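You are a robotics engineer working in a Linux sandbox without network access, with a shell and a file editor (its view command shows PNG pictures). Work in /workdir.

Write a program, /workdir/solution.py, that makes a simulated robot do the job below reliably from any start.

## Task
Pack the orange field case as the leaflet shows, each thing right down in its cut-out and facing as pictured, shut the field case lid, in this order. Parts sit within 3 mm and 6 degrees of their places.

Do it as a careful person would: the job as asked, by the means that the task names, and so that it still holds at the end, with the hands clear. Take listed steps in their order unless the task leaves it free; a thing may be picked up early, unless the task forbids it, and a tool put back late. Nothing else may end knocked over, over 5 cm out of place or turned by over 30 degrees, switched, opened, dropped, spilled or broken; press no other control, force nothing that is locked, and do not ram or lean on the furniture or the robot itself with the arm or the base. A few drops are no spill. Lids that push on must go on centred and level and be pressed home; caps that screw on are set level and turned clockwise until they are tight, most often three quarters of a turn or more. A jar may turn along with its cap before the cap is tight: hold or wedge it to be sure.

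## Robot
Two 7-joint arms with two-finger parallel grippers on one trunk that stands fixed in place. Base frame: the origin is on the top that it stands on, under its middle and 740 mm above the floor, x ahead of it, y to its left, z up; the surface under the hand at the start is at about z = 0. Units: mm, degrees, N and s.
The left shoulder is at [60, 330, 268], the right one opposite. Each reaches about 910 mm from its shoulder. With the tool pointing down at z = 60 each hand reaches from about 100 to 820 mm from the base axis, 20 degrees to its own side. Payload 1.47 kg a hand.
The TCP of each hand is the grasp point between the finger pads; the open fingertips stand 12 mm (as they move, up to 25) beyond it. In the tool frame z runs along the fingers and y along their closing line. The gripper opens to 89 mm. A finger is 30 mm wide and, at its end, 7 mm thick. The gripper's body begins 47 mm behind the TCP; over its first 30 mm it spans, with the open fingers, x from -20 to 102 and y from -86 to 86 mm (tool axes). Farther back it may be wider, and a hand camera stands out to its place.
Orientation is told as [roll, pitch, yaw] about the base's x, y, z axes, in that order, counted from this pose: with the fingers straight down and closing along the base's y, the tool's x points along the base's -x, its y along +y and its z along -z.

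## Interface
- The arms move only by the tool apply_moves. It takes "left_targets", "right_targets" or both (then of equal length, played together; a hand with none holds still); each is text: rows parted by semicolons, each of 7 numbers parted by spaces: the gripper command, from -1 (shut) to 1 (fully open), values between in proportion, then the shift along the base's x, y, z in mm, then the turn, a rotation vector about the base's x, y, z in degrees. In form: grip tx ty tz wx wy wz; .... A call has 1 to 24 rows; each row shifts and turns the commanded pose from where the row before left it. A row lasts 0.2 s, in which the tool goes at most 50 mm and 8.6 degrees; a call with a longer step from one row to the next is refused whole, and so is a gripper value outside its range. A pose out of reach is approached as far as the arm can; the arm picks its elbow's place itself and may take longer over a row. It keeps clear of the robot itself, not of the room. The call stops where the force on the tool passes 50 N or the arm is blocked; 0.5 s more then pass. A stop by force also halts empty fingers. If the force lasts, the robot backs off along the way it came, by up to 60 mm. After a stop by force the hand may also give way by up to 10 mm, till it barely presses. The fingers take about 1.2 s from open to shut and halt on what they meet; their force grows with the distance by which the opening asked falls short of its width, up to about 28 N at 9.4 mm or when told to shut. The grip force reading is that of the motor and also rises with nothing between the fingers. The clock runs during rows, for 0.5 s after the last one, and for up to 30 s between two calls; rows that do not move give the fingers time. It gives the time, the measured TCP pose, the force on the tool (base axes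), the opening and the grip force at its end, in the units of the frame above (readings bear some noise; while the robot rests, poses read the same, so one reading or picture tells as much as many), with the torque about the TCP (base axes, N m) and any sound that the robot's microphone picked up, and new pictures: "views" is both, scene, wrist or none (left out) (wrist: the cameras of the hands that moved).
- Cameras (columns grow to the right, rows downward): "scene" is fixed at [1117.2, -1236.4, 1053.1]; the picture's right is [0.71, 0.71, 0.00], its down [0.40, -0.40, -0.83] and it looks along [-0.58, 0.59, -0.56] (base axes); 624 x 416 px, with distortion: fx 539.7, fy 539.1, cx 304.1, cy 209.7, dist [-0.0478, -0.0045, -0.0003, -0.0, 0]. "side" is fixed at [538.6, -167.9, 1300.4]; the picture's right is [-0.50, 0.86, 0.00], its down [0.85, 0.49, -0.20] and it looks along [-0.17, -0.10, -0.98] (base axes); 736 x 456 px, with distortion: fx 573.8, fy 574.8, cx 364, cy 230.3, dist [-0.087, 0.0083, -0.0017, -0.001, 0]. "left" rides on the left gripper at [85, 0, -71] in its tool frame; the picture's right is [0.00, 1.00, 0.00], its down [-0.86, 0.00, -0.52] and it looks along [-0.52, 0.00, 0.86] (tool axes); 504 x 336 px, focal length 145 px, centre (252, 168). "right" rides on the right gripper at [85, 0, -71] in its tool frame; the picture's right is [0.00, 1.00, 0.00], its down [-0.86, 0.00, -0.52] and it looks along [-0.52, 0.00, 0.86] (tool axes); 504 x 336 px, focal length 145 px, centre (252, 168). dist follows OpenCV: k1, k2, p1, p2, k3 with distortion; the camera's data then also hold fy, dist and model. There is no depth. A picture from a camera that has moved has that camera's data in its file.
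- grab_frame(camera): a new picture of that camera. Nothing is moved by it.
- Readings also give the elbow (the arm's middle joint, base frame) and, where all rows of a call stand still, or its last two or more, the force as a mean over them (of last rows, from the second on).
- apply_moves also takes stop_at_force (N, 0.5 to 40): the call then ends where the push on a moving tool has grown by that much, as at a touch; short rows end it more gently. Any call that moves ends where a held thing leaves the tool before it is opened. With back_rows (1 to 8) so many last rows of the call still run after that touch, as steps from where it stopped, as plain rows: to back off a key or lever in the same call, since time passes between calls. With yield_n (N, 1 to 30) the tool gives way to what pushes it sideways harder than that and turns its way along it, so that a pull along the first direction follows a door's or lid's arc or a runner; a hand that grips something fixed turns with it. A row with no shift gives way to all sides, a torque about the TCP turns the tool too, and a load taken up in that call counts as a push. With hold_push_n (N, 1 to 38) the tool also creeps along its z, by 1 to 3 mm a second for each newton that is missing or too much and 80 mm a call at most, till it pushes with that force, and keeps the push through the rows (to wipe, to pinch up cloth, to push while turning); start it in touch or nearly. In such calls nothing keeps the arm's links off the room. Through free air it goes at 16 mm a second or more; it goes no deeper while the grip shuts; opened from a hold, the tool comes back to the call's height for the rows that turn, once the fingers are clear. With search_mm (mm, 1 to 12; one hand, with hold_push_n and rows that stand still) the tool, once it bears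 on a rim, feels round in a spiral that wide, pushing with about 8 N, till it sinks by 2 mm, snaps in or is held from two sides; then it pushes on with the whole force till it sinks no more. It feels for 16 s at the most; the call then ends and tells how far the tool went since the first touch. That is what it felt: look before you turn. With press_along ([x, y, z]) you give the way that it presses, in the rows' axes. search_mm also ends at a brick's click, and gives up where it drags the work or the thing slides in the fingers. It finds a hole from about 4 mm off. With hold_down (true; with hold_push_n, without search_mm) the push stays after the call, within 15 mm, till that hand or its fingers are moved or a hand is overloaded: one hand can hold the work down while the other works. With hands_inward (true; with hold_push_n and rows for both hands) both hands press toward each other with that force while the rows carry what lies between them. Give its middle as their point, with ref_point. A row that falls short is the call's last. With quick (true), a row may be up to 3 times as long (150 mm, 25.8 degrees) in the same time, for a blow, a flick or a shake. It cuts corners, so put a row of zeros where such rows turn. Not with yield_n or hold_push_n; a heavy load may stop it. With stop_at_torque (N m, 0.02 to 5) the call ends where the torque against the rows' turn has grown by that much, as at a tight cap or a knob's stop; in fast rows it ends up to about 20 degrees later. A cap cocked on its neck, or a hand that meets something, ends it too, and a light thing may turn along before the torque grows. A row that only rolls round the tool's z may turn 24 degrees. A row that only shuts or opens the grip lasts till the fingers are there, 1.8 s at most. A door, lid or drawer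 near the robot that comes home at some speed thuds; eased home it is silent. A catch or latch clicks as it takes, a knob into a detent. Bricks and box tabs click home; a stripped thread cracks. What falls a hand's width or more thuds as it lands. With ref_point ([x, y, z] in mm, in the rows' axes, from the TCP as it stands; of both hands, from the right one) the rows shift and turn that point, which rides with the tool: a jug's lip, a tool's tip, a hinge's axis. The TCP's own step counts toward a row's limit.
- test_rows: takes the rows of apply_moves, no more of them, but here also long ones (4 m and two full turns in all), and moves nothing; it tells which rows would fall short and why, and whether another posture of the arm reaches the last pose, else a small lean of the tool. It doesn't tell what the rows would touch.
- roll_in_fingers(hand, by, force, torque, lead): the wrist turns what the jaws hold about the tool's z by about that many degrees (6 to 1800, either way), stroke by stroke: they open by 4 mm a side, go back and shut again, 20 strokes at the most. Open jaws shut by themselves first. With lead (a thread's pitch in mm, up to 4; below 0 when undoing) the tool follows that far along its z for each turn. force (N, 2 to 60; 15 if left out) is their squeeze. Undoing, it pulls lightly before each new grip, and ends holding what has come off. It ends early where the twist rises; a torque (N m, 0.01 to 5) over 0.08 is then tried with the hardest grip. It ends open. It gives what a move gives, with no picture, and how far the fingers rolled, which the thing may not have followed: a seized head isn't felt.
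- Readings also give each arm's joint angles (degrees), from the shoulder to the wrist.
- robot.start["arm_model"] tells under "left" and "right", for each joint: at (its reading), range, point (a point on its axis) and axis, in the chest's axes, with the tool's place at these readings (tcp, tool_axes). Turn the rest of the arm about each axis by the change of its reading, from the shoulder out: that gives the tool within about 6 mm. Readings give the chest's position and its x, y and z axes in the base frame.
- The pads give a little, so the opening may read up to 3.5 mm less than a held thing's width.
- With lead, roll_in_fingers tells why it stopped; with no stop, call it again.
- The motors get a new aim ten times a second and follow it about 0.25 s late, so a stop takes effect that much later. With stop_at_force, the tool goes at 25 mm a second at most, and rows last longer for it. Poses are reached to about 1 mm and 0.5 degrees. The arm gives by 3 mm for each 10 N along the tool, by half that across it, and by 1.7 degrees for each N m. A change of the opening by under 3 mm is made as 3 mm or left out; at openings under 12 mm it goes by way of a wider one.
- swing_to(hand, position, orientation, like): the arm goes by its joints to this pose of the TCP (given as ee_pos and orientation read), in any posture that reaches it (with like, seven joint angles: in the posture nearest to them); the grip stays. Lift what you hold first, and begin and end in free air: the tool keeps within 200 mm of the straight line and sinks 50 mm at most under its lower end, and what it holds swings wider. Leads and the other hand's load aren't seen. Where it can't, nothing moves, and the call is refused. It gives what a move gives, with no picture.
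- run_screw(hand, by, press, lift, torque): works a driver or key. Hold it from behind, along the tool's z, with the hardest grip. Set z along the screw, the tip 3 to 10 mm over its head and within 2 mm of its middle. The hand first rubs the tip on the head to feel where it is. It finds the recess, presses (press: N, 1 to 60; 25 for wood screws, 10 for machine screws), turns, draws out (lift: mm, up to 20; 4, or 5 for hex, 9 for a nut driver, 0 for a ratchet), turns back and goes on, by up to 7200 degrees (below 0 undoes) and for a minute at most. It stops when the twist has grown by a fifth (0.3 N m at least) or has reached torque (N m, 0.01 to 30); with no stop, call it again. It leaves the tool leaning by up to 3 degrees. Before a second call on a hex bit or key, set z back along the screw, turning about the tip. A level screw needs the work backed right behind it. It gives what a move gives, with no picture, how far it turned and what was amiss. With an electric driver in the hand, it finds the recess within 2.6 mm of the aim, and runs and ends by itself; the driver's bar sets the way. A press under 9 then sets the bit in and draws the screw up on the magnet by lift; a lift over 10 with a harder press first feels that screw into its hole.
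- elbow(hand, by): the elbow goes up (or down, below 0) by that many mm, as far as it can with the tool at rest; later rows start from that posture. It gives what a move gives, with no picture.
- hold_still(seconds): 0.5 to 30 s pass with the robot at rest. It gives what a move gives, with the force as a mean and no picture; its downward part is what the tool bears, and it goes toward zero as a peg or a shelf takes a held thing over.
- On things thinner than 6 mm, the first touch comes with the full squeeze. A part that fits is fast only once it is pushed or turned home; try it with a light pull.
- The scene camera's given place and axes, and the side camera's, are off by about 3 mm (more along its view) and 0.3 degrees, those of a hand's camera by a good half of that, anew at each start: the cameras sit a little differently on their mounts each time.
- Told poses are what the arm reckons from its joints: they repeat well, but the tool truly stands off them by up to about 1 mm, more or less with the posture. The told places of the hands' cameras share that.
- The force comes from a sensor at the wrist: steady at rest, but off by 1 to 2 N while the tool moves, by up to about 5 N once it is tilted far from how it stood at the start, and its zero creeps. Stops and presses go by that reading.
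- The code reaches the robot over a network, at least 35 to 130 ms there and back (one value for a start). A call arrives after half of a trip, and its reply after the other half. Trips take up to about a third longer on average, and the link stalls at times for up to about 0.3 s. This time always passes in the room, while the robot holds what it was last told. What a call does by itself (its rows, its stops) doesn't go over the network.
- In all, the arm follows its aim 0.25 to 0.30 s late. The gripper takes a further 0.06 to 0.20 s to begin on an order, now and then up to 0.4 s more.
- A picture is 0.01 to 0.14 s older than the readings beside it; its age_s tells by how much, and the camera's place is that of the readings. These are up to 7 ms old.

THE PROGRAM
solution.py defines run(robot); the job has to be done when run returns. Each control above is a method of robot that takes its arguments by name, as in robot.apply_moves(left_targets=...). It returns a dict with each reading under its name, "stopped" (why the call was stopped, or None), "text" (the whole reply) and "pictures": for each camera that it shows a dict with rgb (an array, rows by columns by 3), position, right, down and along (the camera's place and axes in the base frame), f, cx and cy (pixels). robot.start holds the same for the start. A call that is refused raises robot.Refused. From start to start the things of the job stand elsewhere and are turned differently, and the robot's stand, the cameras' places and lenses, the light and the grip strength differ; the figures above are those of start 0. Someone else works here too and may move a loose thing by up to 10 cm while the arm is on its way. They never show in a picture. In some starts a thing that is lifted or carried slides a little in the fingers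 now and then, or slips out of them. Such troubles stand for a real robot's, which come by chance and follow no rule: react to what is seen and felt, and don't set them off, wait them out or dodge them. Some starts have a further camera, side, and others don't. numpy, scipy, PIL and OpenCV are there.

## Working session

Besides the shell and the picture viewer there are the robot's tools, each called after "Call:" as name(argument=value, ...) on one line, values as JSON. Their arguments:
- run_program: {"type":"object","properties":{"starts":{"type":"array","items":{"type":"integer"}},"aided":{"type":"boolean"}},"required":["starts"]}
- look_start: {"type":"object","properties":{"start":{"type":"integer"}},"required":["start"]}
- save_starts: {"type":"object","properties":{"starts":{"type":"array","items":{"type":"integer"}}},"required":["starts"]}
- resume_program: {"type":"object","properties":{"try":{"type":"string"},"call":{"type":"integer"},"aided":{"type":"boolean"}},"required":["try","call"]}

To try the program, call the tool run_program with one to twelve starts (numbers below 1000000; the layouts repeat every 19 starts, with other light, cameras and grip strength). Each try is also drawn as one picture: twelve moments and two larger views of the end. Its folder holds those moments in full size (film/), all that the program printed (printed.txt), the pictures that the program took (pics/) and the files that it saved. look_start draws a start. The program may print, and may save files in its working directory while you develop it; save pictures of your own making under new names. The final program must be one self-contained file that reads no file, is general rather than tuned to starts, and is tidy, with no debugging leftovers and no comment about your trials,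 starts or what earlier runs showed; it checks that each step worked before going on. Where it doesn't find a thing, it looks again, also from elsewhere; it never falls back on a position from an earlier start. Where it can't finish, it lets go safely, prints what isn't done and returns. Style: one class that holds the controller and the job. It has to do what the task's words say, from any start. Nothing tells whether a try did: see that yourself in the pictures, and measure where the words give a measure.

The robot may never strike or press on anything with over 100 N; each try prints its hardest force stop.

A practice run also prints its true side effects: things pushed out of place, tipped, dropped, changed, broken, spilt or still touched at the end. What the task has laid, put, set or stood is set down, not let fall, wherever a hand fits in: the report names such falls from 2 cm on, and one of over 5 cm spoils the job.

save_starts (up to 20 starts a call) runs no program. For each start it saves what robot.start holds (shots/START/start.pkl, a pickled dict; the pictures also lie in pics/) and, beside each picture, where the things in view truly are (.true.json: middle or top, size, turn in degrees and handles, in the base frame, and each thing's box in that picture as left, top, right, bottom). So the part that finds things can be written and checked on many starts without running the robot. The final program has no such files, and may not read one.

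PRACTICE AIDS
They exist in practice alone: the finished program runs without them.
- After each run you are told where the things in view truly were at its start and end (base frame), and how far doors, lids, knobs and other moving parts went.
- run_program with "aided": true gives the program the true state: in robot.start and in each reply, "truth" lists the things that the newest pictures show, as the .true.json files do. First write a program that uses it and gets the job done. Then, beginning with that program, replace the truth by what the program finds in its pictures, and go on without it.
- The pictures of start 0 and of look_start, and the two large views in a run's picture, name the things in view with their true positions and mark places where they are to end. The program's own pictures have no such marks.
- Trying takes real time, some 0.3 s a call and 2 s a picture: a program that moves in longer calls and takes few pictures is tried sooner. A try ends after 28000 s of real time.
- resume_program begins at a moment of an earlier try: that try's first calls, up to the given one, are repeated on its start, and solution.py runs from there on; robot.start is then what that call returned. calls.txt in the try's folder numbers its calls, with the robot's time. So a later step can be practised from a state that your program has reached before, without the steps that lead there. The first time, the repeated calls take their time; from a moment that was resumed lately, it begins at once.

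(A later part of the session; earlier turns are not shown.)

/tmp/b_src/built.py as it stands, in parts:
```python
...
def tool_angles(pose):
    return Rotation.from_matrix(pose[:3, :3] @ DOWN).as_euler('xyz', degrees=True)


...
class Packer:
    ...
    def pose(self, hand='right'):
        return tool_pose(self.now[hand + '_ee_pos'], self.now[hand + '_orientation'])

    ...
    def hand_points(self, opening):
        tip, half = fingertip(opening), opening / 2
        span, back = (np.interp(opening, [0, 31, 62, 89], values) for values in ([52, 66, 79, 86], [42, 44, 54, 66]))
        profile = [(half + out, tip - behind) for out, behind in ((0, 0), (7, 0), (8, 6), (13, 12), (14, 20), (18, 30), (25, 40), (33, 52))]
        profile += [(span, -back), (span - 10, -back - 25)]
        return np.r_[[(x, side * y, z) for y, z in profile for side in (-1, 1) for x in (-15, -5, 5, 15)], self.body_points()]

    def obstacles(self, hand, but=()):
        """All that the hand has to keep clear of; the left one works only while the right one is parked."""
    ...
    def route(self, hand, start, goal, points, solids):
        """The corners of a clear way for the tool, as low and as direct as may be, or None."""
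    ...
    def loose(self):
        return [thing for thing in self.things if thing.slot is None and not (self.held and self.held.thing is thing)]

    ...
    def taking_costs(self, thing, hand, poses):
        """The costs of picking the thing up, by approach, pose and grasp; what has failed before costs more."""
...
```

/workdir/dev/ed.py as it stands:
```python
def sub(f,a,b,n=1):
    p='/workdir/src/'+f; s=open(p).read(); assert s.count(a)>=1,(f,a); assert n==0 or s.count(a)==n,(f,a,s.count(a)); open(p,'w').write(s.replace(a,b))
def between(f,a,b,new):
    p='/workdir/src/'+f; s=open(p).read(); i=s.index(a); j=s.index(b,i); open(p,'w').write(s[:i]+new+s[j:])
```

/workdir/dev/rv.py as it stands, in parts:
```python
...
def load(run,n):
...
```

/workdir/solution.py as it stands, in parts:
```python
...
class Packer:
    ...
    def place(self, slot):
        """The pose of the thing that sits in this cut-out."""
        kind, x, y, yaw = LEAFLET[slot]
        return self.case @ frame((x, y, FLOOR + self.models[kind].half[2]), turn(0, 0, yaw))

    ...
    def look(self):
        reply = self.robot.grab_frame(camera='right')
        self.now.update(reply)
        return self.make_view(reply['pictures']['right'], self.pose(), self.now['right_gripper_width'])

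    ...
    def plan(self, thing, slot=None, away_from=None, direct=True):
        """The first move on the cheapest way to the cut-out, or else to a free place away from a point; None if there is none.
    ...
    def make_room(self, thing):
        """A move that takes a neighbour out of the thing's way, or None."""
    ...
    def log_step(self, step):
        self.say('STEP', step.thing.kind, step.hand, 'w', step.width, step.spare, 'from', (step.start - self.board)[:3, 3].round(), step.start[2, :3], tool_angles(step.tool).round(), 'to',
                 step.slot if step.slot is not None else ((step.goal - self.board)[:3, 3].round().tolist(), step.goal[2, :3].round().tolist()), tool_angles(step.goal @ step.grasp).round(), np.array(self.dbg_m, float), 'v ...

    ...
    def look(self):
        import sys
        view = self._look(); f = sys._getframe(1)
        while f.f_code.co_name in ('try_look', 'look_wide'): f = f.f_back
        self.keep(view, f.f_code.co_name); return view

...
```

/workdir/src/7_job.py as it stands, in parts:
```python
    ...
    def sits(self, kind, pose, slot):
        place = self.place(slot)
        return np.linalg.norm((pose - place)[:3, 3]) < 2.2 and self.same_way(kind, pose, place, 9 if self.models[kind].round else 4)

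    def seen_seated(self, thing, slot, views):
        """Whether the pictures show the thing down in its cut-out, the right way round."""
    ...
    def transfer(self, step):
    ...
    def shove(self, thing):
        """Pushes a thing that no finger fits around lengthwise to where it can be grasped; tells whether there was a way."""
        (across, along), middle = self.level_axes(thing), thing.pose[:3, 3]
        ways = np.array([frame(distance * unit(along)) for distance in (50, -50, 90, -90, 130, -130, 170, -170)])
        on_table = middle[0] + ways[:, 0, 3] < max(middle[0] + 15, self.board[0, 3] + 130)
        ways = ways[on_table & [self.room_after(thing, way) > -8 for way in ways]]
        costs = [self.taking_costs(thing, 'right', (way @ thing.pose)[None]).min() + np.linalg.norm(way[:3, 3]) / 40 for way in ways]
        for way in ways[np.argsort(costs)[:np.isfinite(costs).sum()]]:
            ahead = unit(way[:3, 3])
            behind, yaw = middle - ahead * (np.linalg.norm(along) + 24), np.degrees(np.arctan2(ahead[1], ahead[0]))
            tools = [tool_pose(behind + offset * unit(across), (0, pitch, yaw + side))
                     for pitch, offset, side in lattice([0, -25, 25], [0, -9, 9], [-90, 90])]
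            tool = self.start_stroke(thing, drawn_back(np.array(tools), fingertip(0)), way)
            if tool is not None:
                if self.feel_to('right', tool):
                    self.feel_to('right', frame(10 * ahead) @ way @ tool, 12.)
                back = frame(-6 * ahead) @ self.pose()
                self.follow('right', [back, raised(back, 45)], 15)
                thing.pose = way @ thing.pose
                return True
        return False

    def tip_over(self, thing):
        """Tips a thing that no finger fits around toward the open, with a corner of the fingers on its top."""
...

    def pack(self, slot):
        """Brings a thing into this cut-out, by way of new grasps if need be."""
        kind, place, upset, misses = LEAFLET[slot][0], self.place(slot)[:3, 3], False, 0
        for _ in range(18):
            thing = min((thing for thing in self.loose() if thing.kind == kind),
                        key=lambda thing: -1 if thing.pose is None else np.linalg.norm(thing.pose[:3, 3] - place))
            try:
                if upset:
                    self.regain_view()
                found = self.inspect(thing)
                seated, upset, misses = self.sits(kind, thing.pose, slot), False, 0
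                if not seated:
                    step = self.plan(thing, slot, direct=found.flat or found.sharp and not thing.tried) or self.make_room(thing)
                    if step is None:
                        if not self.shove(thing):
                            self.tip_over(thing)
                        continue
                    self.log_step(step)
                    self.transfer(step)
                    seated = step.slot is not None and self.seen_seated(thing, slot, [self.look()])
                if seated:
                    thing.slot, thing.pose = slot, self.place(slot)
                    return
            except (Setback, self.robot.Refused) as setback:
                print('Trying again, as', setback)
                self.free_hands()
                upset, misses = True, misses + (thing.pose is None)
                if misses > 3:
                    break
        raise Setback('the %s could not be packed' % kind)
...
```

```bash
cd /workdir; ls runs | tail -25; cat runs/030_start348017/printed.txt; ls runs/031* ; cut -c1-230 runs/031_*/log.txt | grep -v "search\| aim \|swing\|^left\|^right\|^l" | head -40
```

```text
024_start310456
024_start52003
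024_start648210
024_start77715
024_start905127
030_start10
030_start1025
030_start2001
030_start2008
030_start2023
030_start2035
030_start2042
030_start2058
030_start348017
030_start501073
030_start501715
030_start648210
031_start348017
032_start2008
033_start2008
034_start2008
035_start2008
036_start2008
037_start2008
038_start2008
Trying again, as the fingers met something on their way to the green box
Trying again, as the fingers met something on their way to the green box
Trying again, as the fingers met something on their way to the green box
Trying again, as the fingers met something on their way to the green box
Trying again, as the fingers met something on their way to the green box
The case is packed and its lid is latched.
calls.txt
film
film.png
log.txt
pics
printed.txt
solution.py
v001.pkl
v002.pkl
v003.pkl
v004.pkl
v005.pkl
v006.pkl
v007.pkl
v008.pkl
v009.pkl
v010.pkl
v011.pkl
v012.pkl
v013.pkl
v014.pkl
v015.pkl
v016.pkl
v017.pkl
v018.pkl
v019.pkl
v020.pkl
v021.pkl
v022.pkl
v023.pkl
 487 STEP green box right w 22.0 8 from [-107.0, 180.0, 28.0] [0.0, 0.0, 1.0] [12.0, -20.0, 174.0] to ([24.0, -280.0, 28.0], [0.0, 0.0, 1.0]) [6.0, -20.0, 180.0] [0.93, 2195.05, 1.05, 1.0, 1.05, 1.0] v 16
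 497   there [0.8, -0.35, 0.0] 0.88 1637 TRUE-EST [-0.1, 0.2, 0.5] y-5.0 T0 v 17
 523    touch [0.7, 0.46, -7.79, -0.0, -0.19, 0.2] [-0.1, -0.3, -0.4] [-0.1, -0.2, 0.9] [0.03, 0.08, -0.02] [-3.0, 23.0, -19.0, 118.0, -7.0, 57.0, -18.0] time: 522.6
 533 STEP green box right w 22.0 12 from [24.0, -284.0, 27.0] [0.0, 0.0, 1.0] [0.0, -0.0, -178.0] to 6 [0.0, 0.0, -90.0] [0.85, 2357.03, 0.84, 1.0, 0.84, 0.97] v 19
 542   there [0.37, 0.01, 0.0] 0.92 2364 TRUE-EST [0.7, 0.3, 0.5] y2.0 T0 v 20
 555   grip [-0.21, 0.0, -0.0] at [0.5, 29.2, 0.2] 0.86 w 22.1 TRUE-EST [0.9, 0.9, 0.5] y2.0 T0 v 21
 565   case [0.26, 0.39, -0.04] 1.0
 573    touch [-0.53, 0.36, -5.9, -0.0, -0.1, -0.08] [-0.1, 0.0, -0.2] [-0.1, 0.0, 0.8] [-0.05, 0.0, 0.0] [31.0, -12.0, -2.0, 158.0, -0.0, 34.0, -61.0] time: 572.7
 573   low [0.48, -0.36, -0.1, 0.0, 0.1, 0.08] J [31, -12, -2, 158, 0, 34, -61]
 576   seat green box [0.51, 0.82, -0.23] 0.99 0.54 0.89 v 23
 576 SETBACK test over v 23 [-79.16, 75.68, 123.4] 28.3 [-0.2, 0.1, -0.1]
```

```bash
cd /workdir/dev; cat > d4.py <<'EOF'
from rv import *
run='031_start348017'; s,v=load(run,16); thing=s.things[6]; print(thing.pose.round(2))
s.grip=lambda *a: None
def tt(hand,goal):
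    c=s.route(hand, s.pose(hand), goal, s.hand_points(0), s.obstacles(hand)); print('   travel', goal[:3,3].round(), tool_angles(goal).round(), c is not None); return c is not None
s.try_travel=tt; s.feel_to=lambda h,g,*a: print('   feel',g[:3,3].round()) or True; s.follow=lambda *a,**k: True
print([(t.kind,t.pose[:3,3].round()) for t in s.loose()])
print(s.taking_costs(thing,'right',thing.pose[None]).min((1,2)))
print(s.shove(thing), thing.pose[:3,3], s.taking_costs(thing,'right',thing.pose[None]).min((1,2)))
EOF
export OMP_NUM_THREADS=1 OPENBLAS_NUM_THREADS=1; python d4.py; grep -c . ../runs/030_start348017/calls.txt
```

```text
[[  0.99   0.11   0.01 312.57]
 [ -0.11   0.99   0.05 -71.03]
 [ -0.01  -0.06   1.    28.24]
 [  0.     0.     0.     1.  ]]
[('green box', array([313., -71.,  28.])), ('purple box', array([370.,  15.,  30.])), ('camera', array([345., 100.,  30.])), ('checker', array([435.,  59.,  28.])), ('red pot', array([577.,  67.,  21.])), ('teal pot', array([535.,  -1.,  30.])), ('pink pot', array([432., -17.,  30.]))]
[ inf  inf 7.3  8.65 8.96 9.82]
   travel [389. -69.  90.] [  0. -25. -96.] True
   feel [389. -69.  50.]
   feel [250. -54.  50.]
True [183.3  -57.28  28.24] [1.76 4.26 5.94 8.05 8.1  9.03]
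793
```

```bash
cd /workdir/dev; cat > e4.py <<'EOF'
from ed import *
between('7_job.py','''                seated, upset, misses = self.sits(kind, thing.pose, slot), False, 0''','''                    thing.slot, thing.pose = slot, self.place(slot)''', '''                upset, misses = False, 0
                if self.sits(kind, thing.pose, slot) or self.advance(thing, slot, found.flat or found.sharp and not thing.tried):
''')
sub('7_job.py','''    def pack(self, slot):
''','''    def advance(self, thing, slot, direct):
        """Makes one move that brings the thing nearer to its cut-out; tells whether it now sits there."""
        step = self.plan(thing, slot, direct=direct) or self.make_room(thing)
        cramped = step is None or step.roll and len(thing.tried) > 5
        if cramped and self.shove(thing):
            return False
        if step is None:
            self.tip_over(thing)
            return False
        self.log_step(step)
        self.transfer(step)
        return step.slot is not None and self.seen_seated(thing, slot, [self.look()])

    def pack(self, slot):
''')
sub('7_job.py','''                thing.pose = way @ thing.pose
                return True''','''                thing.pose, thing.tried = way @ thing.pose, []
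                return True''')
EOF
python e4.py; grep -n "def advance" -A36 ../src/7_job.py; cd ..; rm -rf src_v9; cp -r src src_v9; python dev/final.py; python -m py_compile solution.py
```

```text
207:    def advance(self, thing, slot, direct):
208-        """Makes one move that brings the thing nearer to its cut-out; tells whether it now sits there."""
209-        step = self.plan(thing, slot, direct=direct) or self.make_room(thing)
210-        cramped = step is None or step.roll and len(thing.tried) > 5
211-        if cramped and self.shove(thing):
212-            return False
213-        if step is None:
214-            self.tip_over(thing)
215-            return False
216-        self.log_step(step)
217-        self.transfer(step)
218-        return step.slot is not None and self.seen_seated(thing, slot, [self.look()])
219-
220-    def pack(self, slot):
221-        """Brings a thing into this cut-out, by way of new grasps if need be."""
222-        kind, place, upset, misses = LEAFLET[slot][0], self.place(slot)[:3, 3], False, 0
223-        for _ in range(18):
224-            thing = min((thing for thing in self.loose() if thing.kind == kind),
225-                        key=lambda thing: -1 if thing.pose is None else np.linalg.norm(thing.pose[:3, 3] - place))
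226-            try:
227-                if upset:
228-                    self.regain_view()
229-                found = self.inspect(thing)
230-                upset, misses = False, 0
231-                if self.sits(kind, thing.pose, slot) or self.advance(thing, slot, found.flat or found.sharp and not thing.tried):
232-                    thing.slot, thing.pose = slot, self.place(slot)
233-                    return
234-            except (Setback, self.robot.Refused) as setback:
235-                print('Trying again, as', setback)
236-                self.free_hands()
237-                upset, misses = True, misses + (thing.pose is None)
238-                if misses > 3:
239-                    break
240-        raise Setback('the %s could not be packed' % kind)
241-
242-    def pack_all(self):
243-        """Fills the cut-outs in the leaflet's order, then looks them all over and mends what isn't right."""
unused def __init__
1569 lines; longest 140 over 140: 0
```

```bash
cd /workdir; sed -n '/# ---- Models\|def model/,$p' src/2_models.py | head -5; cat src/3_see.py
```

```text
    def model(self, kind):
        size, walls, marks = THINGS[kind]
        model = Record(half=np.divide(size, 2), colour=marks[0][0], walls=walls, marks=marks, round=kind.endswith('pot'),
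                       parts=PARTS.get(kind))
        border = outline(*size[:2], True, 8, 0)[0] if model.round else lattice([-1, 1], [-1, 1], [0]) * model.half
    # ---- Pictures

    def make_view(self, picture, tool, opening):
        left, _, right = np.linalg.svd(np.c_[picture['right'], picture['down'], picture['along']])
        view = Record(raw=picture['rgb'].astype(np.float32), camera=frame(picture['position'], left @ right), tool=tool,
                      focal=picture['f'], centre=np.array([picture['cx'], picture['cy']]) - .5, opening=opening)
        self.develop(view)
        self.mask_gripper(view)
        return view

    def develop(self, view):
        """Takes the camera's cast and exposure out of the picture."""
        view.rgb, view.shares, view.kind = view.raw / self.gains, None, None

    def mask_gripper(self, view):
        tip, half = fingertip(view.opening), view.opening / 2
        view.free = np.zeros(view.rgb.shape[:2], np.float32)
        view.free[2:round(view.centre[1] + .7 * view.focal), 2:-2] = 1
        finger = np.r_[lattice([-16, 16], [half - .5, half + 9], [tip + 1, tip - 35]), lattice([-16, 16], [half + 20], [tip - 30]),
                       lattice([-17, 17], [half, half + 44], [-50])]
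        for side in (-1, 1):
            hull = cv2.convexHull(self.project(view, carry(view.tool, finger * (1, side, 1))).astype(np.float32))
            cv2.fillConvexPoly(view.free, np.round(hull).astype(np.int32), 0)
        view.free = cv2.erode(view.free, np.ones((3, 3)))

    def eye(self, view):
        return (view.camera @ self.mount)[:3, 3]

    def project(self, view, points, mount=None):
        camera = view.camera @ (self.mount if mount is None else mount)
        local = (points - camera[:3, 3]) @ camera[:3, :3]
        pixels = view.centre + view.focal * local[..., :2] / np.maximum(local[..., 2:], 1e-3)
        return np.clip(pixels, 0, np.subtract(view.free.shape[::-1], 1))

    def visible(self, view, points, solids):
        """Which points the picture shows, past the gripper and the solids."""
        eye = self.eye(view)
        clear = sample(view.free, self.project(view, points)) > .99
        for pose, half in solids:
            start, way = (eye - pose[:3, 3]) @ pose[:3, :3], (points[clear] - eye) @ pose[:3, :3] + 1e-9
            near, far = (-half * np.sign(way) - start) / way, (half * np.sign(way) - start) / way
            clear[clear] = np.maximum(near.max(-1), 0) > np.minimum(far.min(-1), 1)
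        return clear

    def telling(self, kind, view, points, solids):
        """Which points the picture shows, and not in front of a solid that is a thing of the same kind and colour."""
        eye, shown = self.eye(view), self.visible(view, points, solids)
        twins = [solid for solid in solids if any(solid[0] is thing.pose for thing in self.things if thing.kind == kind)]
        if twins:
            onward = (eye[2] - self.ground(points)) / np.maximum(eye[2] - points[..., 2], 1)
            shown &= self.visible(view, eye + (points - eye) * onward[..., None], twins)
        return shown

    def classify(self, view):
        """For each colour, the chance that a pixel is of it.

        A channel that has run over is taken to be as high as the colour would have it; where all have, the pixel is white."""
        rgb = cv2.GaussianBlur(view.rgb, (0, 0), .6)
        brightest, over = rgb.max(-1, keepdims=True), rgb * self.gains > FULL
        rgb = np.where(over.all(-1, keepdims=True), brightest, rgb) / np.maximum(brightest, 255)
        partly = over.any(-1) & ~over.all(-1)

        def likelihood(middle, spread, pale, rich, dark, bright):
            typical, filled = cv2.cvtColor(np.float32([[(middle, .8 * pale + .2 * rich, 1)]]), cv2.COLOR_HSV2RGB)[0], rgb.copy()
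            filled[partly] = np.where(over[partly], typical * (rgb[partly] / typical).max(-1, keepdims=True), rgb[partly])
            hue, saturation, value = cv2.split(cv2.cvtColor(filled, cv2.COLOR_RGB2HSV))
            hue_noise, saturation_noise = 2.5 + .4 / (saturation * value + .005), .02 + .008 / (value + .02)
            misfit = (np.maximum(abs((hue - middle + 180) % 360 - 180) - spread, 0) / hue_noise) ** 2
            misfit += ((saturation - np.clip(saturation, pale, rich)) / saturation_noise) ** 2
            misfit += ((value - np.clip(value, dark, bright)) / .05) ** 2
            return (1 + misfit / 4) ** -3

        likelihoods = {name: np.max([likelihood(*shade) for shade in shades], 0) for name, shades in COLOURS.items()}
        total = sum(likelihoods.values()) + .1
        return {name: np.float16(np.minimum(part / total / .8, 1)) for name, part in likelihoods.items()}

    def evidence(self, view, kind):
        """How much each pixel speaks for each colour of the thing, and last for its walls: one map below the other."""
        if view.kind != kind:
            view.shares = view.shares or self.classify(view)
            model = self.models[kind]
            body = walls = np.float32(view.shares[model.colour])
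            if model.colour == 'white':
                walls = np.minimum(body + view.shares['grey'], 1)
                self.blank_floors(view, kind, [body, walls])
            text = cv2.morphologyEx(body, cv2.MORPH_CLOSE, np.ones((11, 11)))
            maps = [body] + [text if name == 'text' else np.maximum(view.shares[name], .85 * body) for name in model.palette[1:]]
            maps = 1.6 * np.float32(maps + [walls]) - .6
            maps[-1] *= np.where(maps[-1] > 0, .6 + .8 * model.walls, .05 + model.walls) * (model.parts is None)
            view.kind, view.evidence = kind, np.concatenate(maps * view.free)
        return view.evidence

    def blank_floors(self, view, kind, images):
        """Takes the pale floors of the other things' cut-outs out of the reckoning."""
        floors = np.zeros(view.free.shape, np.uint8)
        for slot, (other, *_) in enumerate(LEAFLET):
            if other != kind:
                half = self.models[other].half
                corners = carry(self.place(slot), lattice([-half[0], half[0]], [-half[1], half[1]], [FOAM - FLOOR - half[2]]))
                cv2.fillConvexPoly(floors, cv2.convexHull(np.int32(self.project(view, corners).round())), 1)
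        for image in images:
            image[floors > 0] = np.minimum(image[floors > 0], .375)

    def edge_matches(self, view, image, points, normals, reach, signed=False):
        """The strongest edge across each outline point: its pixel, the way across it and its strength."""
        pixels = self.project(view, points)
        way = unit(self.project(view, points + normals[1]) - pixels)[:, ::-1] * (1, -1)
        way *= np.sign(((self.project(view, points + normals[0]) - pixels) * way).sum(1))[:, None]
        steps = np.arange(-reach - 1.5, reach + 1.6, .5)
        line, aside = pixels[:, None] + way[:, None] * steps[:, None], (way[:, ::-1] * (1, -1))[:, None]
        profile = sum(sample(image, line + k * aside, cv2.INTER_CUBIC) for k in (-1, 0, 1)) / 3
        slope = profile[:, 4:] - profile[:, :-4]
        slope = slope if signed else np.linalg.norm(slope, axis=-1)
        before, here, after, steps = slope[:, :-2], slope[:, 1:-1], slope[:, 2:], steps[3:-3]
        crests = here * (here >= before) * (here >= after)
        best = np.arange(len(points)), (crests * np.exp(-.125 * (steps / reach) ** 2)).argmax(1)
        shift = .25 * (before - after)[best] / np.minimum((before - 2 * here + after)[best], -1e-6)
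        return pixels + way * (steps[best[1]] + np.clip(shift, -.25, .25))[:, None], way, crests[best]

    # ---- Finding the case

    def spot_case(self, view):
        """Searches the picture for a grey tray with an orange rim; gives the score and the pose."""
        cell, reach = 3., np.arange(-62, 63)
        columns = np.arange(-700, 300, cell)
        ground = lattice(np.arange(60, 800, cell), columns, [FOAM]).reshape(-1, len(columns), 3)
        pixels = self.project(view, ground)
        rgb, free = sample(view.rgb, pixels), sample(view.free, pixels)
        red, green, _ = np.moveaxis(rgb + 4, -1, 0)
        orange = cv2.GaussianBlur(np.clip(3 * (red - green) / (red + green) - .45, 0, .5) * free, (0, 0), 1)
        grey = np.clip(1.5 - 5 * np.ptp(rgb, axis=-1) / (rgb.max(-1) + 60), 0, 1) * free
        best = -1, None
        for yaw in range(-44, 45, 2):
            local = abs(lattice(reach, reach, [0]) @ turn(0, 0, yaw) * cell)[:, :2].reshape(len(reach), -1, 2)
            edge = (local - np.divide(TRAY, 2)).max(-1)
            ring, inside, outside = (np.float32(mask / mask.sum()) for mask in (abs(edge - 2.5) < 2.5, edge < -4, abs(edge - 15) < 6))
            score = sum(cv2.filter2D(image, -1, kernel, borderType=cv2.BORDER_CONSTANT)
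                        for image, kernel in ((3 * orange, ring - inside), (grey, inside - outside)))
            score[ground[..., 0] < 200] = 0
            index = np.unravel_index(score.argmax(), score.shape)
            if score[index] > best[0]:
                best = score[index], frame((*ground[index][:2], 0), turn(0, 0, yaw))
        return best

    def rim_matches(self, view, reach):
        local, normals, slots = self.case_edges()
        points, out = carry(self.case, local), aim(self.case, normals)
        directions, tray = (out, np.cross(out, (0, 0, 1))), slots < 0
        redness = view.rgb[..., 0] - (1 if reach > 3.5 else .5) * view.rgb[..., 1]
        orange = self.edge_matches(view, redness, points, directions, reach, True)
        bright = self.edge_matches(view, view.rgb.mean(-1), points, directions, reach, True)
        seen, way = np.where(tray[:, None], orange[0], bright[0]), orange[1]
        wall, breadth = (((self.project(view, points + step) - self.project(view, points)) * way).sum(1)
                         for step in ((0, 0, FLOOR - FOAM), 5 * out))
        solids = self.thing_solids(margin=3) + self.case_solids()[2:]
        if self.held:
            solids.append((view.tool @ self.held.pose, self.models[self.held.thing.kind].half + 5))
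        shown = self.visible(view, points + (0, 0, .5), solids) & (breadth > 1.2)
        usable = np.where(tray, orange[2] > 15, (bright[2] > 7) & (wall < -3.5) & (reach < 3.5)) & shown
        return local[usable], seen[usable], way[usable], tray[usable], shown[tray].sum()

    def fit_case(self, views, reaches, calibrate=False):
        """Fits the case to its rims, and with it the camera's mount if asked; gives the share of the tray's rim that fits."""
        def misfits(x):
            case = self.case @ nudge([x[0], x[1], 0, 0, 0, x[2]])
            mount = self.mount @ nudge(x[5:11]) if calibrate else self.mount
            shifts = x[11:].reshape(-1, 3) if calibrate else np.zeros(len(views))
            rows = [((self.project(view, carry(case, local) + shift, mount) - seen) * way).sum(1) + np.where(tray, x[3], x[4])
                    for view, shift, (local, seen, way, tray, _) in zip(views, shifts, matches)]
            return np.concatenate(rows + [x[:3] * .01, x[3:5] * 2, x[5:11] * .05, x[11:] * 1.5])

        for reach in reaches:
            matches = [self.rim_matches(view, reach) for view in views]
            fit = least_squares(misfits, np.zeros(11 + 3 * len(views) if calibrate else 5), loss='soft_l1', f_scale=reach / 8, max_nfev=15)
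            self.case = self.case @ nudge([*fit.x[:2], 0, 0, 0, fit.x[2]])
            if calibrate:
                self.mount = self.mount @ nudge(fit.x[5:11])
        tray = np.concatenate([match[3] for match in matches])
        return (abs(fit.fun[:len(tray)][tray]) < .5).sum() / max(sum(match[4] for match in matches), 20)

    def balance_roughly(self, view):
        """Takes the cast from the gripper's body, at the foot of the picture."""
        height, width = view.free.shape
        tint = np.median(view.raw[-height // 10:, 2 * width // 5:3 * width // 5], (0, 1)) / GRIPPER_GREY
        self.gains = np.float32(tint / tint.mean())
        self.develop(view)

    def balance(self, views):
        """Takes the exposure from the pale floor of the drone's cut-out, and the cast too unless a channel has run over."""
        floor = carry(self.place(0), lattice(np.linspace(-40, 40, 9), np.linspace(-20, 8, 5), [-19]))
        raw = np.concatenate([sample(view.raw, self.project(view, floor))[self.visible(view, floor, [])] for view in views])
        pale = np.median(raw[raw[:, 1] >= np.median(raw[:, 1])], 0)
        self.gains = (pale if pale.max() < FULL else self.gains * (pale / self.gains).max()) / FLOOR_GREY
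        for view in views:
            self.develop(view)

    # ---- Finding the things

    def match(self, kind, poses, views, solids, thin=1, walls=1.):
        """How well the pictures bear out poses (groups by members): the evidence and the most that it could be."""
        model = self.models[kind]
        points, normals, areas, colours = (a[::thin] for a in (model.points, model.normals, model.areas, model.colours))
        upward = poses[:, 0, 2, :3] @ normals.T > .5
        areas, colours = areas * np.where(upward, 1, walls), np.where(upward, colours, len(model.palette))
        evidence, most = np.zeros((2,) + poses.shape[:2])
        for view in views:
            eyes = ((self.eye(view) - poses[..., :3, 3])[..., None, :] @ poses[..., :3, :3])[..., 0, :]
            shown = (((eyes[:, :1] - points) * normals).sum(-1) > -15) & self.telling(kind, view, carry(poses[:, 0], points), solids)
            used = shown.any(0)
            if used.any():
                facing = np.maximum(eyes @ normals[used].T - (points * normals)[used].sum(1), 0)
                squared = (eyes ** 2).sum(-1)[..., None] - 2 * eyes @ points[used].T + (points[used] ** 2).sum(1)
                weights = (shown * areas)[:, None, used] * facing / (squared * np.sqrt(squared))
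                pixels = self.project(view, carry(poses, points[used]))
                pixels[..., 1] += colours[:, None, used] * len(view.free)
                evidence += (weights * sample(self.evidence(view, kind), pixels)).sum(-1)
                most += weights.sum(-1)
        return evidence, most

    def climb(self, kind, poses, views, solids, spread, rounds):
        """Improves the poses by random search, dropping the poorer ones round by round, and gives the best."""
        def varied(poses, changes):
            poses = moved(poses, changes)
            corners = carry(poses, self.models[kind].corners)
            sunk = (np.minimum(self.ground(corners), FLOOR) - corners[..., 2]).max(-1)
            poses[..., 2, 3] += np.maximum(sunk - 1, 0) * (spread[2] > 0)
            return poses

        for k in range(rounds):
            members = int(np.clip(500 / len(poses), 20, 120))
            changes = self.random.normal(size=(len(poses), members, 6)) * np.multiply(spread, .75 ** k)
< truncated lines 237-250 >
... (share - .55) * area

        ways_up = abs(poses[:, 2, :3]).argmax(1) * bool(self.models[kind].parts)
        return max((self.climb(kind, poses[ways_up == way], views, solids, spread, rounds) for way in np.unique(ways_up)), key=merit)

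    def agreement(self, kind, pose, views, solids):
        """The share of the thing's visible skin that has the right colour, and that skin's mean area in a picture (mm2)."""
        evidence, most = (value.item() for value in self.match(kind, pose[None, None], views, solids, walls=0))
        nearness = sum(1 / ((self.eye(view) - pose[:3, 3]) ** 2).sum() for view in views)
        return (evidence / max(most, 1e-9) + .6) / 1.6, most / max(nearness, 1e-9)

    def height(self, kind, pose):
        """From the thing's middle down to its lowest point."""
        model, up = self.models[kind], abs(pose[..., 2, :3])
        if model.round:
            return model.half[0] * np.hypot(up[..., 0], up[..., 1]) + model.half[2] * up[..., 2]
        return up @ model.half

    def ground(self, points, solids=()):
        """The height of what lies under each point: table, board, foam or one of the solids."""
        tops = (self.case, (105, 150)), (self.board, (140, 390))
        ground = np.select([(abs((points - pose[:3, 3]) @ pose[:3, :2]) < half).all(-1) for pose, half in tops], [FOAM, BOARD])
        for pose, half in solids:
            over = self.gaps(points * (1, 1, 0) + (0, 0, pose[2, 3]), [(pose, half)], 15.) < 12
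            ground = np.maximum(ground, over * (pose[2, 3] + abs(pose[2, :3]) @ half))
        return ground

    def resting_poses(self, kind, place, solids=()):
        """Ways for a thing to rest at this place: on the ground and, if there is one, on a solid."""
        model = self.models[kind]
        poses = np.array([frame(place * (1, 1, 0), turn(0, 0, yaw) @ axes) for k, axes in enumerate(model.rests) if k in (0, 1, 3)
                          for yaw in range(0, 360 // len(model.equals) if k == 0 else 180, 20)])
        poses[:, 2, 3] = self.height(kind, poses)
        return np.concatenate([raised(poses, level) for level in np.unique([self.ground(place), self.ground(place, solids)])])

    def possible(self, kind, pose, solids):
        """Whether a thing in this pose would be clear of the robot and rest on the ground or on one of the solids."""
        points, under = carry(pose, self.shell(kind)), [solid for solid in solids if solid[0][2, 3] < pose[2, 3] - 10]
        return self.gaps(pose[:3, 3], self.room_solids()) > 5 and (points[:, 2] - self.ground(points, under)).min() < 8

    def seeds(self, kind, views, around, radius, under):
        """Yields the places where the thing's colour shows from all sides, the likeliest first."""
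        model, cell = self.models[kind], 5.
        xs, ys = (np.arange(max(middle - radius, low), min(middle + radius, high), cell)
                  for middle, low, high in zip(around, self.board[:2, 3] - (230, 520), self.board[:2, 3] + (215, 520)))
        points = lattice(xs, ys, [15] if model.walls else np.unique(2 * model.half)).reshape(len(xs), len(ys), -1, 3)
        points[..., 2] += self.ground(points, under)
        votes, weights = np.zeros((2,) + points.shape[:-1], np.float32)
        solids = self.case_solids()[:3] + self.thing_solids([thing for thing in self.things if thing.kind != kind], 2.)
        for view in views:
            image = cv2.morphologyEx(self.evidence(view, kind)[:len(view.free)], cv2.MORPH_CLOSE, np.ones((7, 7)))
            weight = self.telling(kind, view, points, solids) * 200 ** 2 / ((points - self.eye(view)) ** 2).sum(-1)
            votes += weight * (sample(image, self.project(view, points)) + .6)
            weights += weight
        near, wide = (cv2.GaussianBlur(votes / (weights + .4), (0, 0), sigma).reshape(votes.shape) for sigma in (1.4, 8))
        votes = near - wide * (0 if model.walls else 1.5)
        votes[(self.gaps(points, self.thing_solids()) < 6) | (self.gaps(points, self.room_solids()) < 12)] = 0
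        while votes.max() > .2:
            place = points[np.unravel_index(votes.argmax(), votes.shape)]
            votes[np.linalg.norm(points[..., :2] - place[:2], axis=-1) < 25 + .3 * model.half[0]] = 0
            yield place

    def halo(self, kind, pose, views):
        """The share of the thing's colour in what lies around it."""
        corners, inside, around = carry(pose, lattice(*[(-half - 1, half + 1) for half in self.models[kind].half])), 0., 1e-9
        for view in views:
            hull = cv2.convexHull(np.float32(self.project(view, corners)))[:, 0]
            sides = zip(hull, np.roll(hull, 1, 0))
            border = np.concatenate([np.linspace(a, b, int(np.linalg.norm(b - a) / 2) + 1, False) for a, b in sides])
            pixels = np.clip(border + 3 * unit(border - hull.mean(0)), 0, np.subtract(view.free.shape[::-1], 1))
            inside += (sample(self.evidence(view, kind), pixels) > .1).sum()
            around += sample(view.free, pixels).sum()
        return inside / around

    def occluders(self, place, but=(), margin=2.):
        return [solid for solid in self.case_solids() + self.thing_solids(but, margin) if self.gaps(place, [solid]) < 130]

    def search(self, kind, views, around, radius, stacked=False):
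        """The best pose for a thing of this kind that isn't known yet, or None; if asked, it may lie on other things."""
        model, best, under = self.models[kind], (20, None), self.thing_solids() if stacked else []
        self.dbg = []
        for _, seed in zip(range(8 if stacked else 5), self.seeds(kind, views, around, radius, under)):
            solids = self.occluders(seed, margin=4)
            near = sorted((view for view in views if self.visible(view, seed[None], self.case_solids())[0]),
                          key=lambda view: np.linalg.norm(self.eye(view) - seed))[:4]
            guesses, spread = self.resting_poses(kind, seed, under), np.array((.3 * model.half[0] + 3,) * 2 + (3, 4, 4, 9))
            pose = self.best_climb(kind, guesses, near, solids, spread, 10)
            if model.walls and self.levelled(kind, pose) is None:
                flat = self.best_climb(kind, guesses, near, solids, spread * np.sign(FLAT), 10)
                pose = max(pose, flat, key=lambda pose: self.agreement(kind, pose, near, solids)[0])
            share, area = self.agreement(kind, pose, near, solids)
            share -= 1.5 * self.halo(kind, pose, near) if model.colour == 'white' else 0
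            self.dbg.append((kind, seed, share, area, pose))
            if (share - .55) * area > best[0] and self.possible(kind, pose, self.thing_solids()):
                best = (share - .55) * area, pose
                if share > .72 and model.colour != 'white' and not stacked:
                    break
        return best[1]

    def mark_score(self, kind, pose, views, solids):
        """Above zero if the marks show where the pose has them, below if they are missing, zero if that side isn't seen."""
        model, score = self.models[kind], 0.
        face, pattern = carry(pose, model.face), model.pattern - model.pattern.mean()
        for view in views:
            slant = unit(self.eye(view) - face.mean((0, 1))) @ pose[:3, 2]
            if slant > .25 and self.visible(view, face[3:-3:3, 3:-3:3], solids).mean() > .75:
                rgb = sample(view.rgb, self.project(view, face))
                patch = np.log(np.where(rgb * self.gains > FULL, rgb.max(-1, keepdims=True), rgb).min(-1) + 10)
                likeness = cv2.matchTemplate(patch, pattern, cv2.TM_CCOEFF_NORMED)
                contrast = cv2.matchTemplate(patch, pattern, cv2.TM_CCORR) / (pattern ** 2).sum()
                score += min(2 * slant - .3, 1) * (np.minimum(likeness, contrast / .3).max() - .4)
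        return score

    def fit_edges(self, kind, pose, views, solids, freedom, pivot=None, reaches=(2.5, 1.5)):
        """Fits the outlines on the thing's upper faces, changing the pose about its middle, or the pivot, as freely as told.

        Gives the pose and the share of the outlines that fit, a middling one if there are none."""
        edges = self.models[kind].edges
        local, normals, faces, marked = (part[edges[2] @ pose[2, :3] > .45] for part in edges)
        pivot = frame(pose[:3, 3]) if pivot is None else pivot
        if not len(local):
            return pose, .6

        def misfits(x):
            changed = about(pivot, x[:6] * freedom) @ pose
            rows = [((self.project(view, carry(changed, local[used])) - seen) * way).sum(1) + x[6 + marked[used]]
                    for view, (used, seen, way, _) in zip(views, matches)]
            return np.concatenate(rows + [x[:6] * .3, x[6:] * 2])

        for reach in reaches:
            points, out, up, matches = carry(pose, local), aim(pose, normals), aim(pose, faces), []
            for view in views:
                seen, way, strength = self.edge_matches(view, view.rgb, points, (out, np.cross(out, up)), reach)
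                shown = self.visible(view, points, solids) & ((unit(self.eye(view) - points) * up).sum(1) > .3)
                used = shown & (strength > 25)
                matches.append((used, seen[used], way[used], shown.sum()))
            fit = least_squares(misfits, np.zeros(8), loss='soft_l1', f_scale=reach / 8, max_nfev=15)
            pose = about(pivot, fit.x[:6] * freedom) @ pose
        return pose, (abs(fit.fun[:-8]) < .7).sum() / max(sum(match[3] for match in matches), 12)

    def flattened(self, kind, pose):
        """The nearest pose that rests flat on the table, the board, the foam or a cut-out's floor."""
        model, up, ground = self.models[kind], pose[2, :3], self.ground(pose[:3, 3])
        axis = unit(up * (1, 1, 0)) if model.round and abs(up[2]) < .7 else np.eye(3)[abs(up).argmax()] * np.sign(up)
        lean = np.cross(pose[:3, :3] @ axis, (0, 0, 1))
        flat = moved(pose, [0, 0, 0, *np.degrees(np.arcsin(np.linalg.norm(lean))) * unit(lean)])
        levels = np.array([FLOOR, FOAM] if ground == FOAM else [ground]) + self.height(kind, flat)
        flat[2, 3] = levels[abs(levels - pose[2, 3]).argmin()]
        return flat

    def levelled(self, kind, pose):
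        """The flattened pose, or None if the thing seems to lean."""
        model, flat, ground = self.models[kind], self.flattened(kind, pose), self.ground(pose[:3, 3])
        change, may_lean = difference(flat, pose), ground == FOAM or self.ground(carry(flat, 1.2 * model.corners)).max() > ground
        return flat if abs(change[2]) < 4.5 and np.linalg.norm(change[3:]) < ((4.5, 10)[model.round] if may_lean else 15) else None

    def fit_best(self, kind, pose, views, solids, freedom):
        """The best fit of the outlines from the pose and from where the colours draw it, from near by and from afar."""
        drawn = self.climb(kind, pose[None], views, solids, np.multiply(freedom, (.5, .5, .5, .8, .8, .8)), 6)
        if self.models[kind].round and freedom[2]:
            return drawn, .5
        fits = [self.fit_edges(kind, start, views, solids, freedom, reaches=reaches)
                for reaches in ((2.5, 1.5), (7, 5, 3.5, 2.5, 1.5)) for start in (drawn, pose)]
        return max(fits, key=lambda fit: fit[1])

    def fit_closely(self, kind, pose, views, solids):
        """Turns a rough pose the way that the marks show and fits it, flat if it is nearly so."""
        model = self.models[kind]
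        poses = [pose @ frame((0, 0, (model.marks[-1][3] - model.half[2]) * (axes[2, 2] < 0)), axes) for axes in model.lookalikes]
        if model.parts and pose[2, 2] < .7:
            poses = [self.climb(kind, self.flattened(kind, pose)[None], views, solids, (5, 5, 0, 0, 0, 4), 10) for pose in poses]
        scores = [self.mark_score(kind, pose, views, solids) for pose in poses]
        pose = poses[np.argmax(scores)]
        rivals = [score for other, score in zip(poses, scores)
                  if other[:3, 2] @ pose[:3, 2] < 0 or (pose[2, 2] > .7 and not self.same_way(kind, pose, other, 60))]
        pose, fit = self.fit_best(kind, pose, views, solids, ANY_WAY) if pose[2, 2] > .7 or not model.parts else (pose, 0)
        flat = self.levelled(kind, pose)
        if flat is not None:
            flat, flat_fit = self.fit_best(kind, flat, views, solids, FLAT)
            pose, fit = (flat, flat_fit) if flat_fit > .6 * fit else (pose, fit)
        share, area = self.agreement(kind, pose, views, solids)
        marked = max(scores) > .1
        there = share > (.55 if marked else .66) and area > 100 and fit > .3 and self.possible(kind, pose, solids)
        return Record(pose=pose, flat=pose is flat, there=there, merit=there + fit + share + .1 * (pose is flat), sharp=fit > .55,
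                      certain=max(scores) - max(rivals) > .2 and (marked or model.colour != 'white'), dbg=(share, area, max(scores) - max(rivals), pose is flat, max(scores), fit))

    def measure(self, thing, views):
        """Settles the thing's pose from near pictures; tells whether it is there, lies flat, fits sharply and surely faces that way."""
        kind, pose, solids = thing.kind, thing.pose, self.occluders(thing.pose[:3, 3], [thing])
        for _ in range(3):
            guesses = np.r_[[pose] * 4, self.resting_poses(kind, pose[:3, 3], self.thing_solids([thing]))]
            pose = self.best_climb(kind, guesses, views, solids, (4, 4, 3, 5, 5, 7), 12)
            if np.linalg.norm((pose - guesses[0])[:3, 3]) < 5:
                break
        best = self.fit_closely(kind, pose, views, solids)
        if not (best.there and best.flat and best.sharp and best.certain):
            guesses = np.r_[[self.flattened(kind, pose)] * 4, self.resting_poses(kind, pose[:3, 3]),
                            self.resting_poses(kind, thing.pose[:3, 3])]
            flat = self.fit_closely(kind, self.best_climb(kind, guesses, views, solids, (9, 9, 0, 0, 0, 7), 12), views, solids)
            best = max(best, flat, key=lambda found: found.merit)
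            again = self.fit_closely(kind, best.pose, views, solids)
            best = again if again.merit > best.merit - .05 else best
        if best.there:
            thing.pose = best.pose
        self.dbg = best.dbg
        return best

    def same_way(self, kind, pose, other, degrees):
        return any(np.linalg.norm(difference(pose @ frame(axes=axes), other)[3:]) < degrees for axes in self.models[kind].equals)

    @staticmethod
    def gaps(points, solids, most=150.):
        """The distance from each point to the nearest solid, below zero inside one."""
        gap = np.full(points.shape[:-1], most)
        for pose, half in solids:
            near = (abs(points - pose[:3, 3]) < abs(pose[:3, :3]) @ half + most).all(-1)
            beyond = abs((points[near] - pose[:3, 3]) @ pose[:3, :3]) - half
            gap[near] = np.minimum(gap[near], np.linalg.norm(np.maximum(beyond, 0), axis=-1) + np.minimum(beyond.max(-1), 0))
        return gap
```

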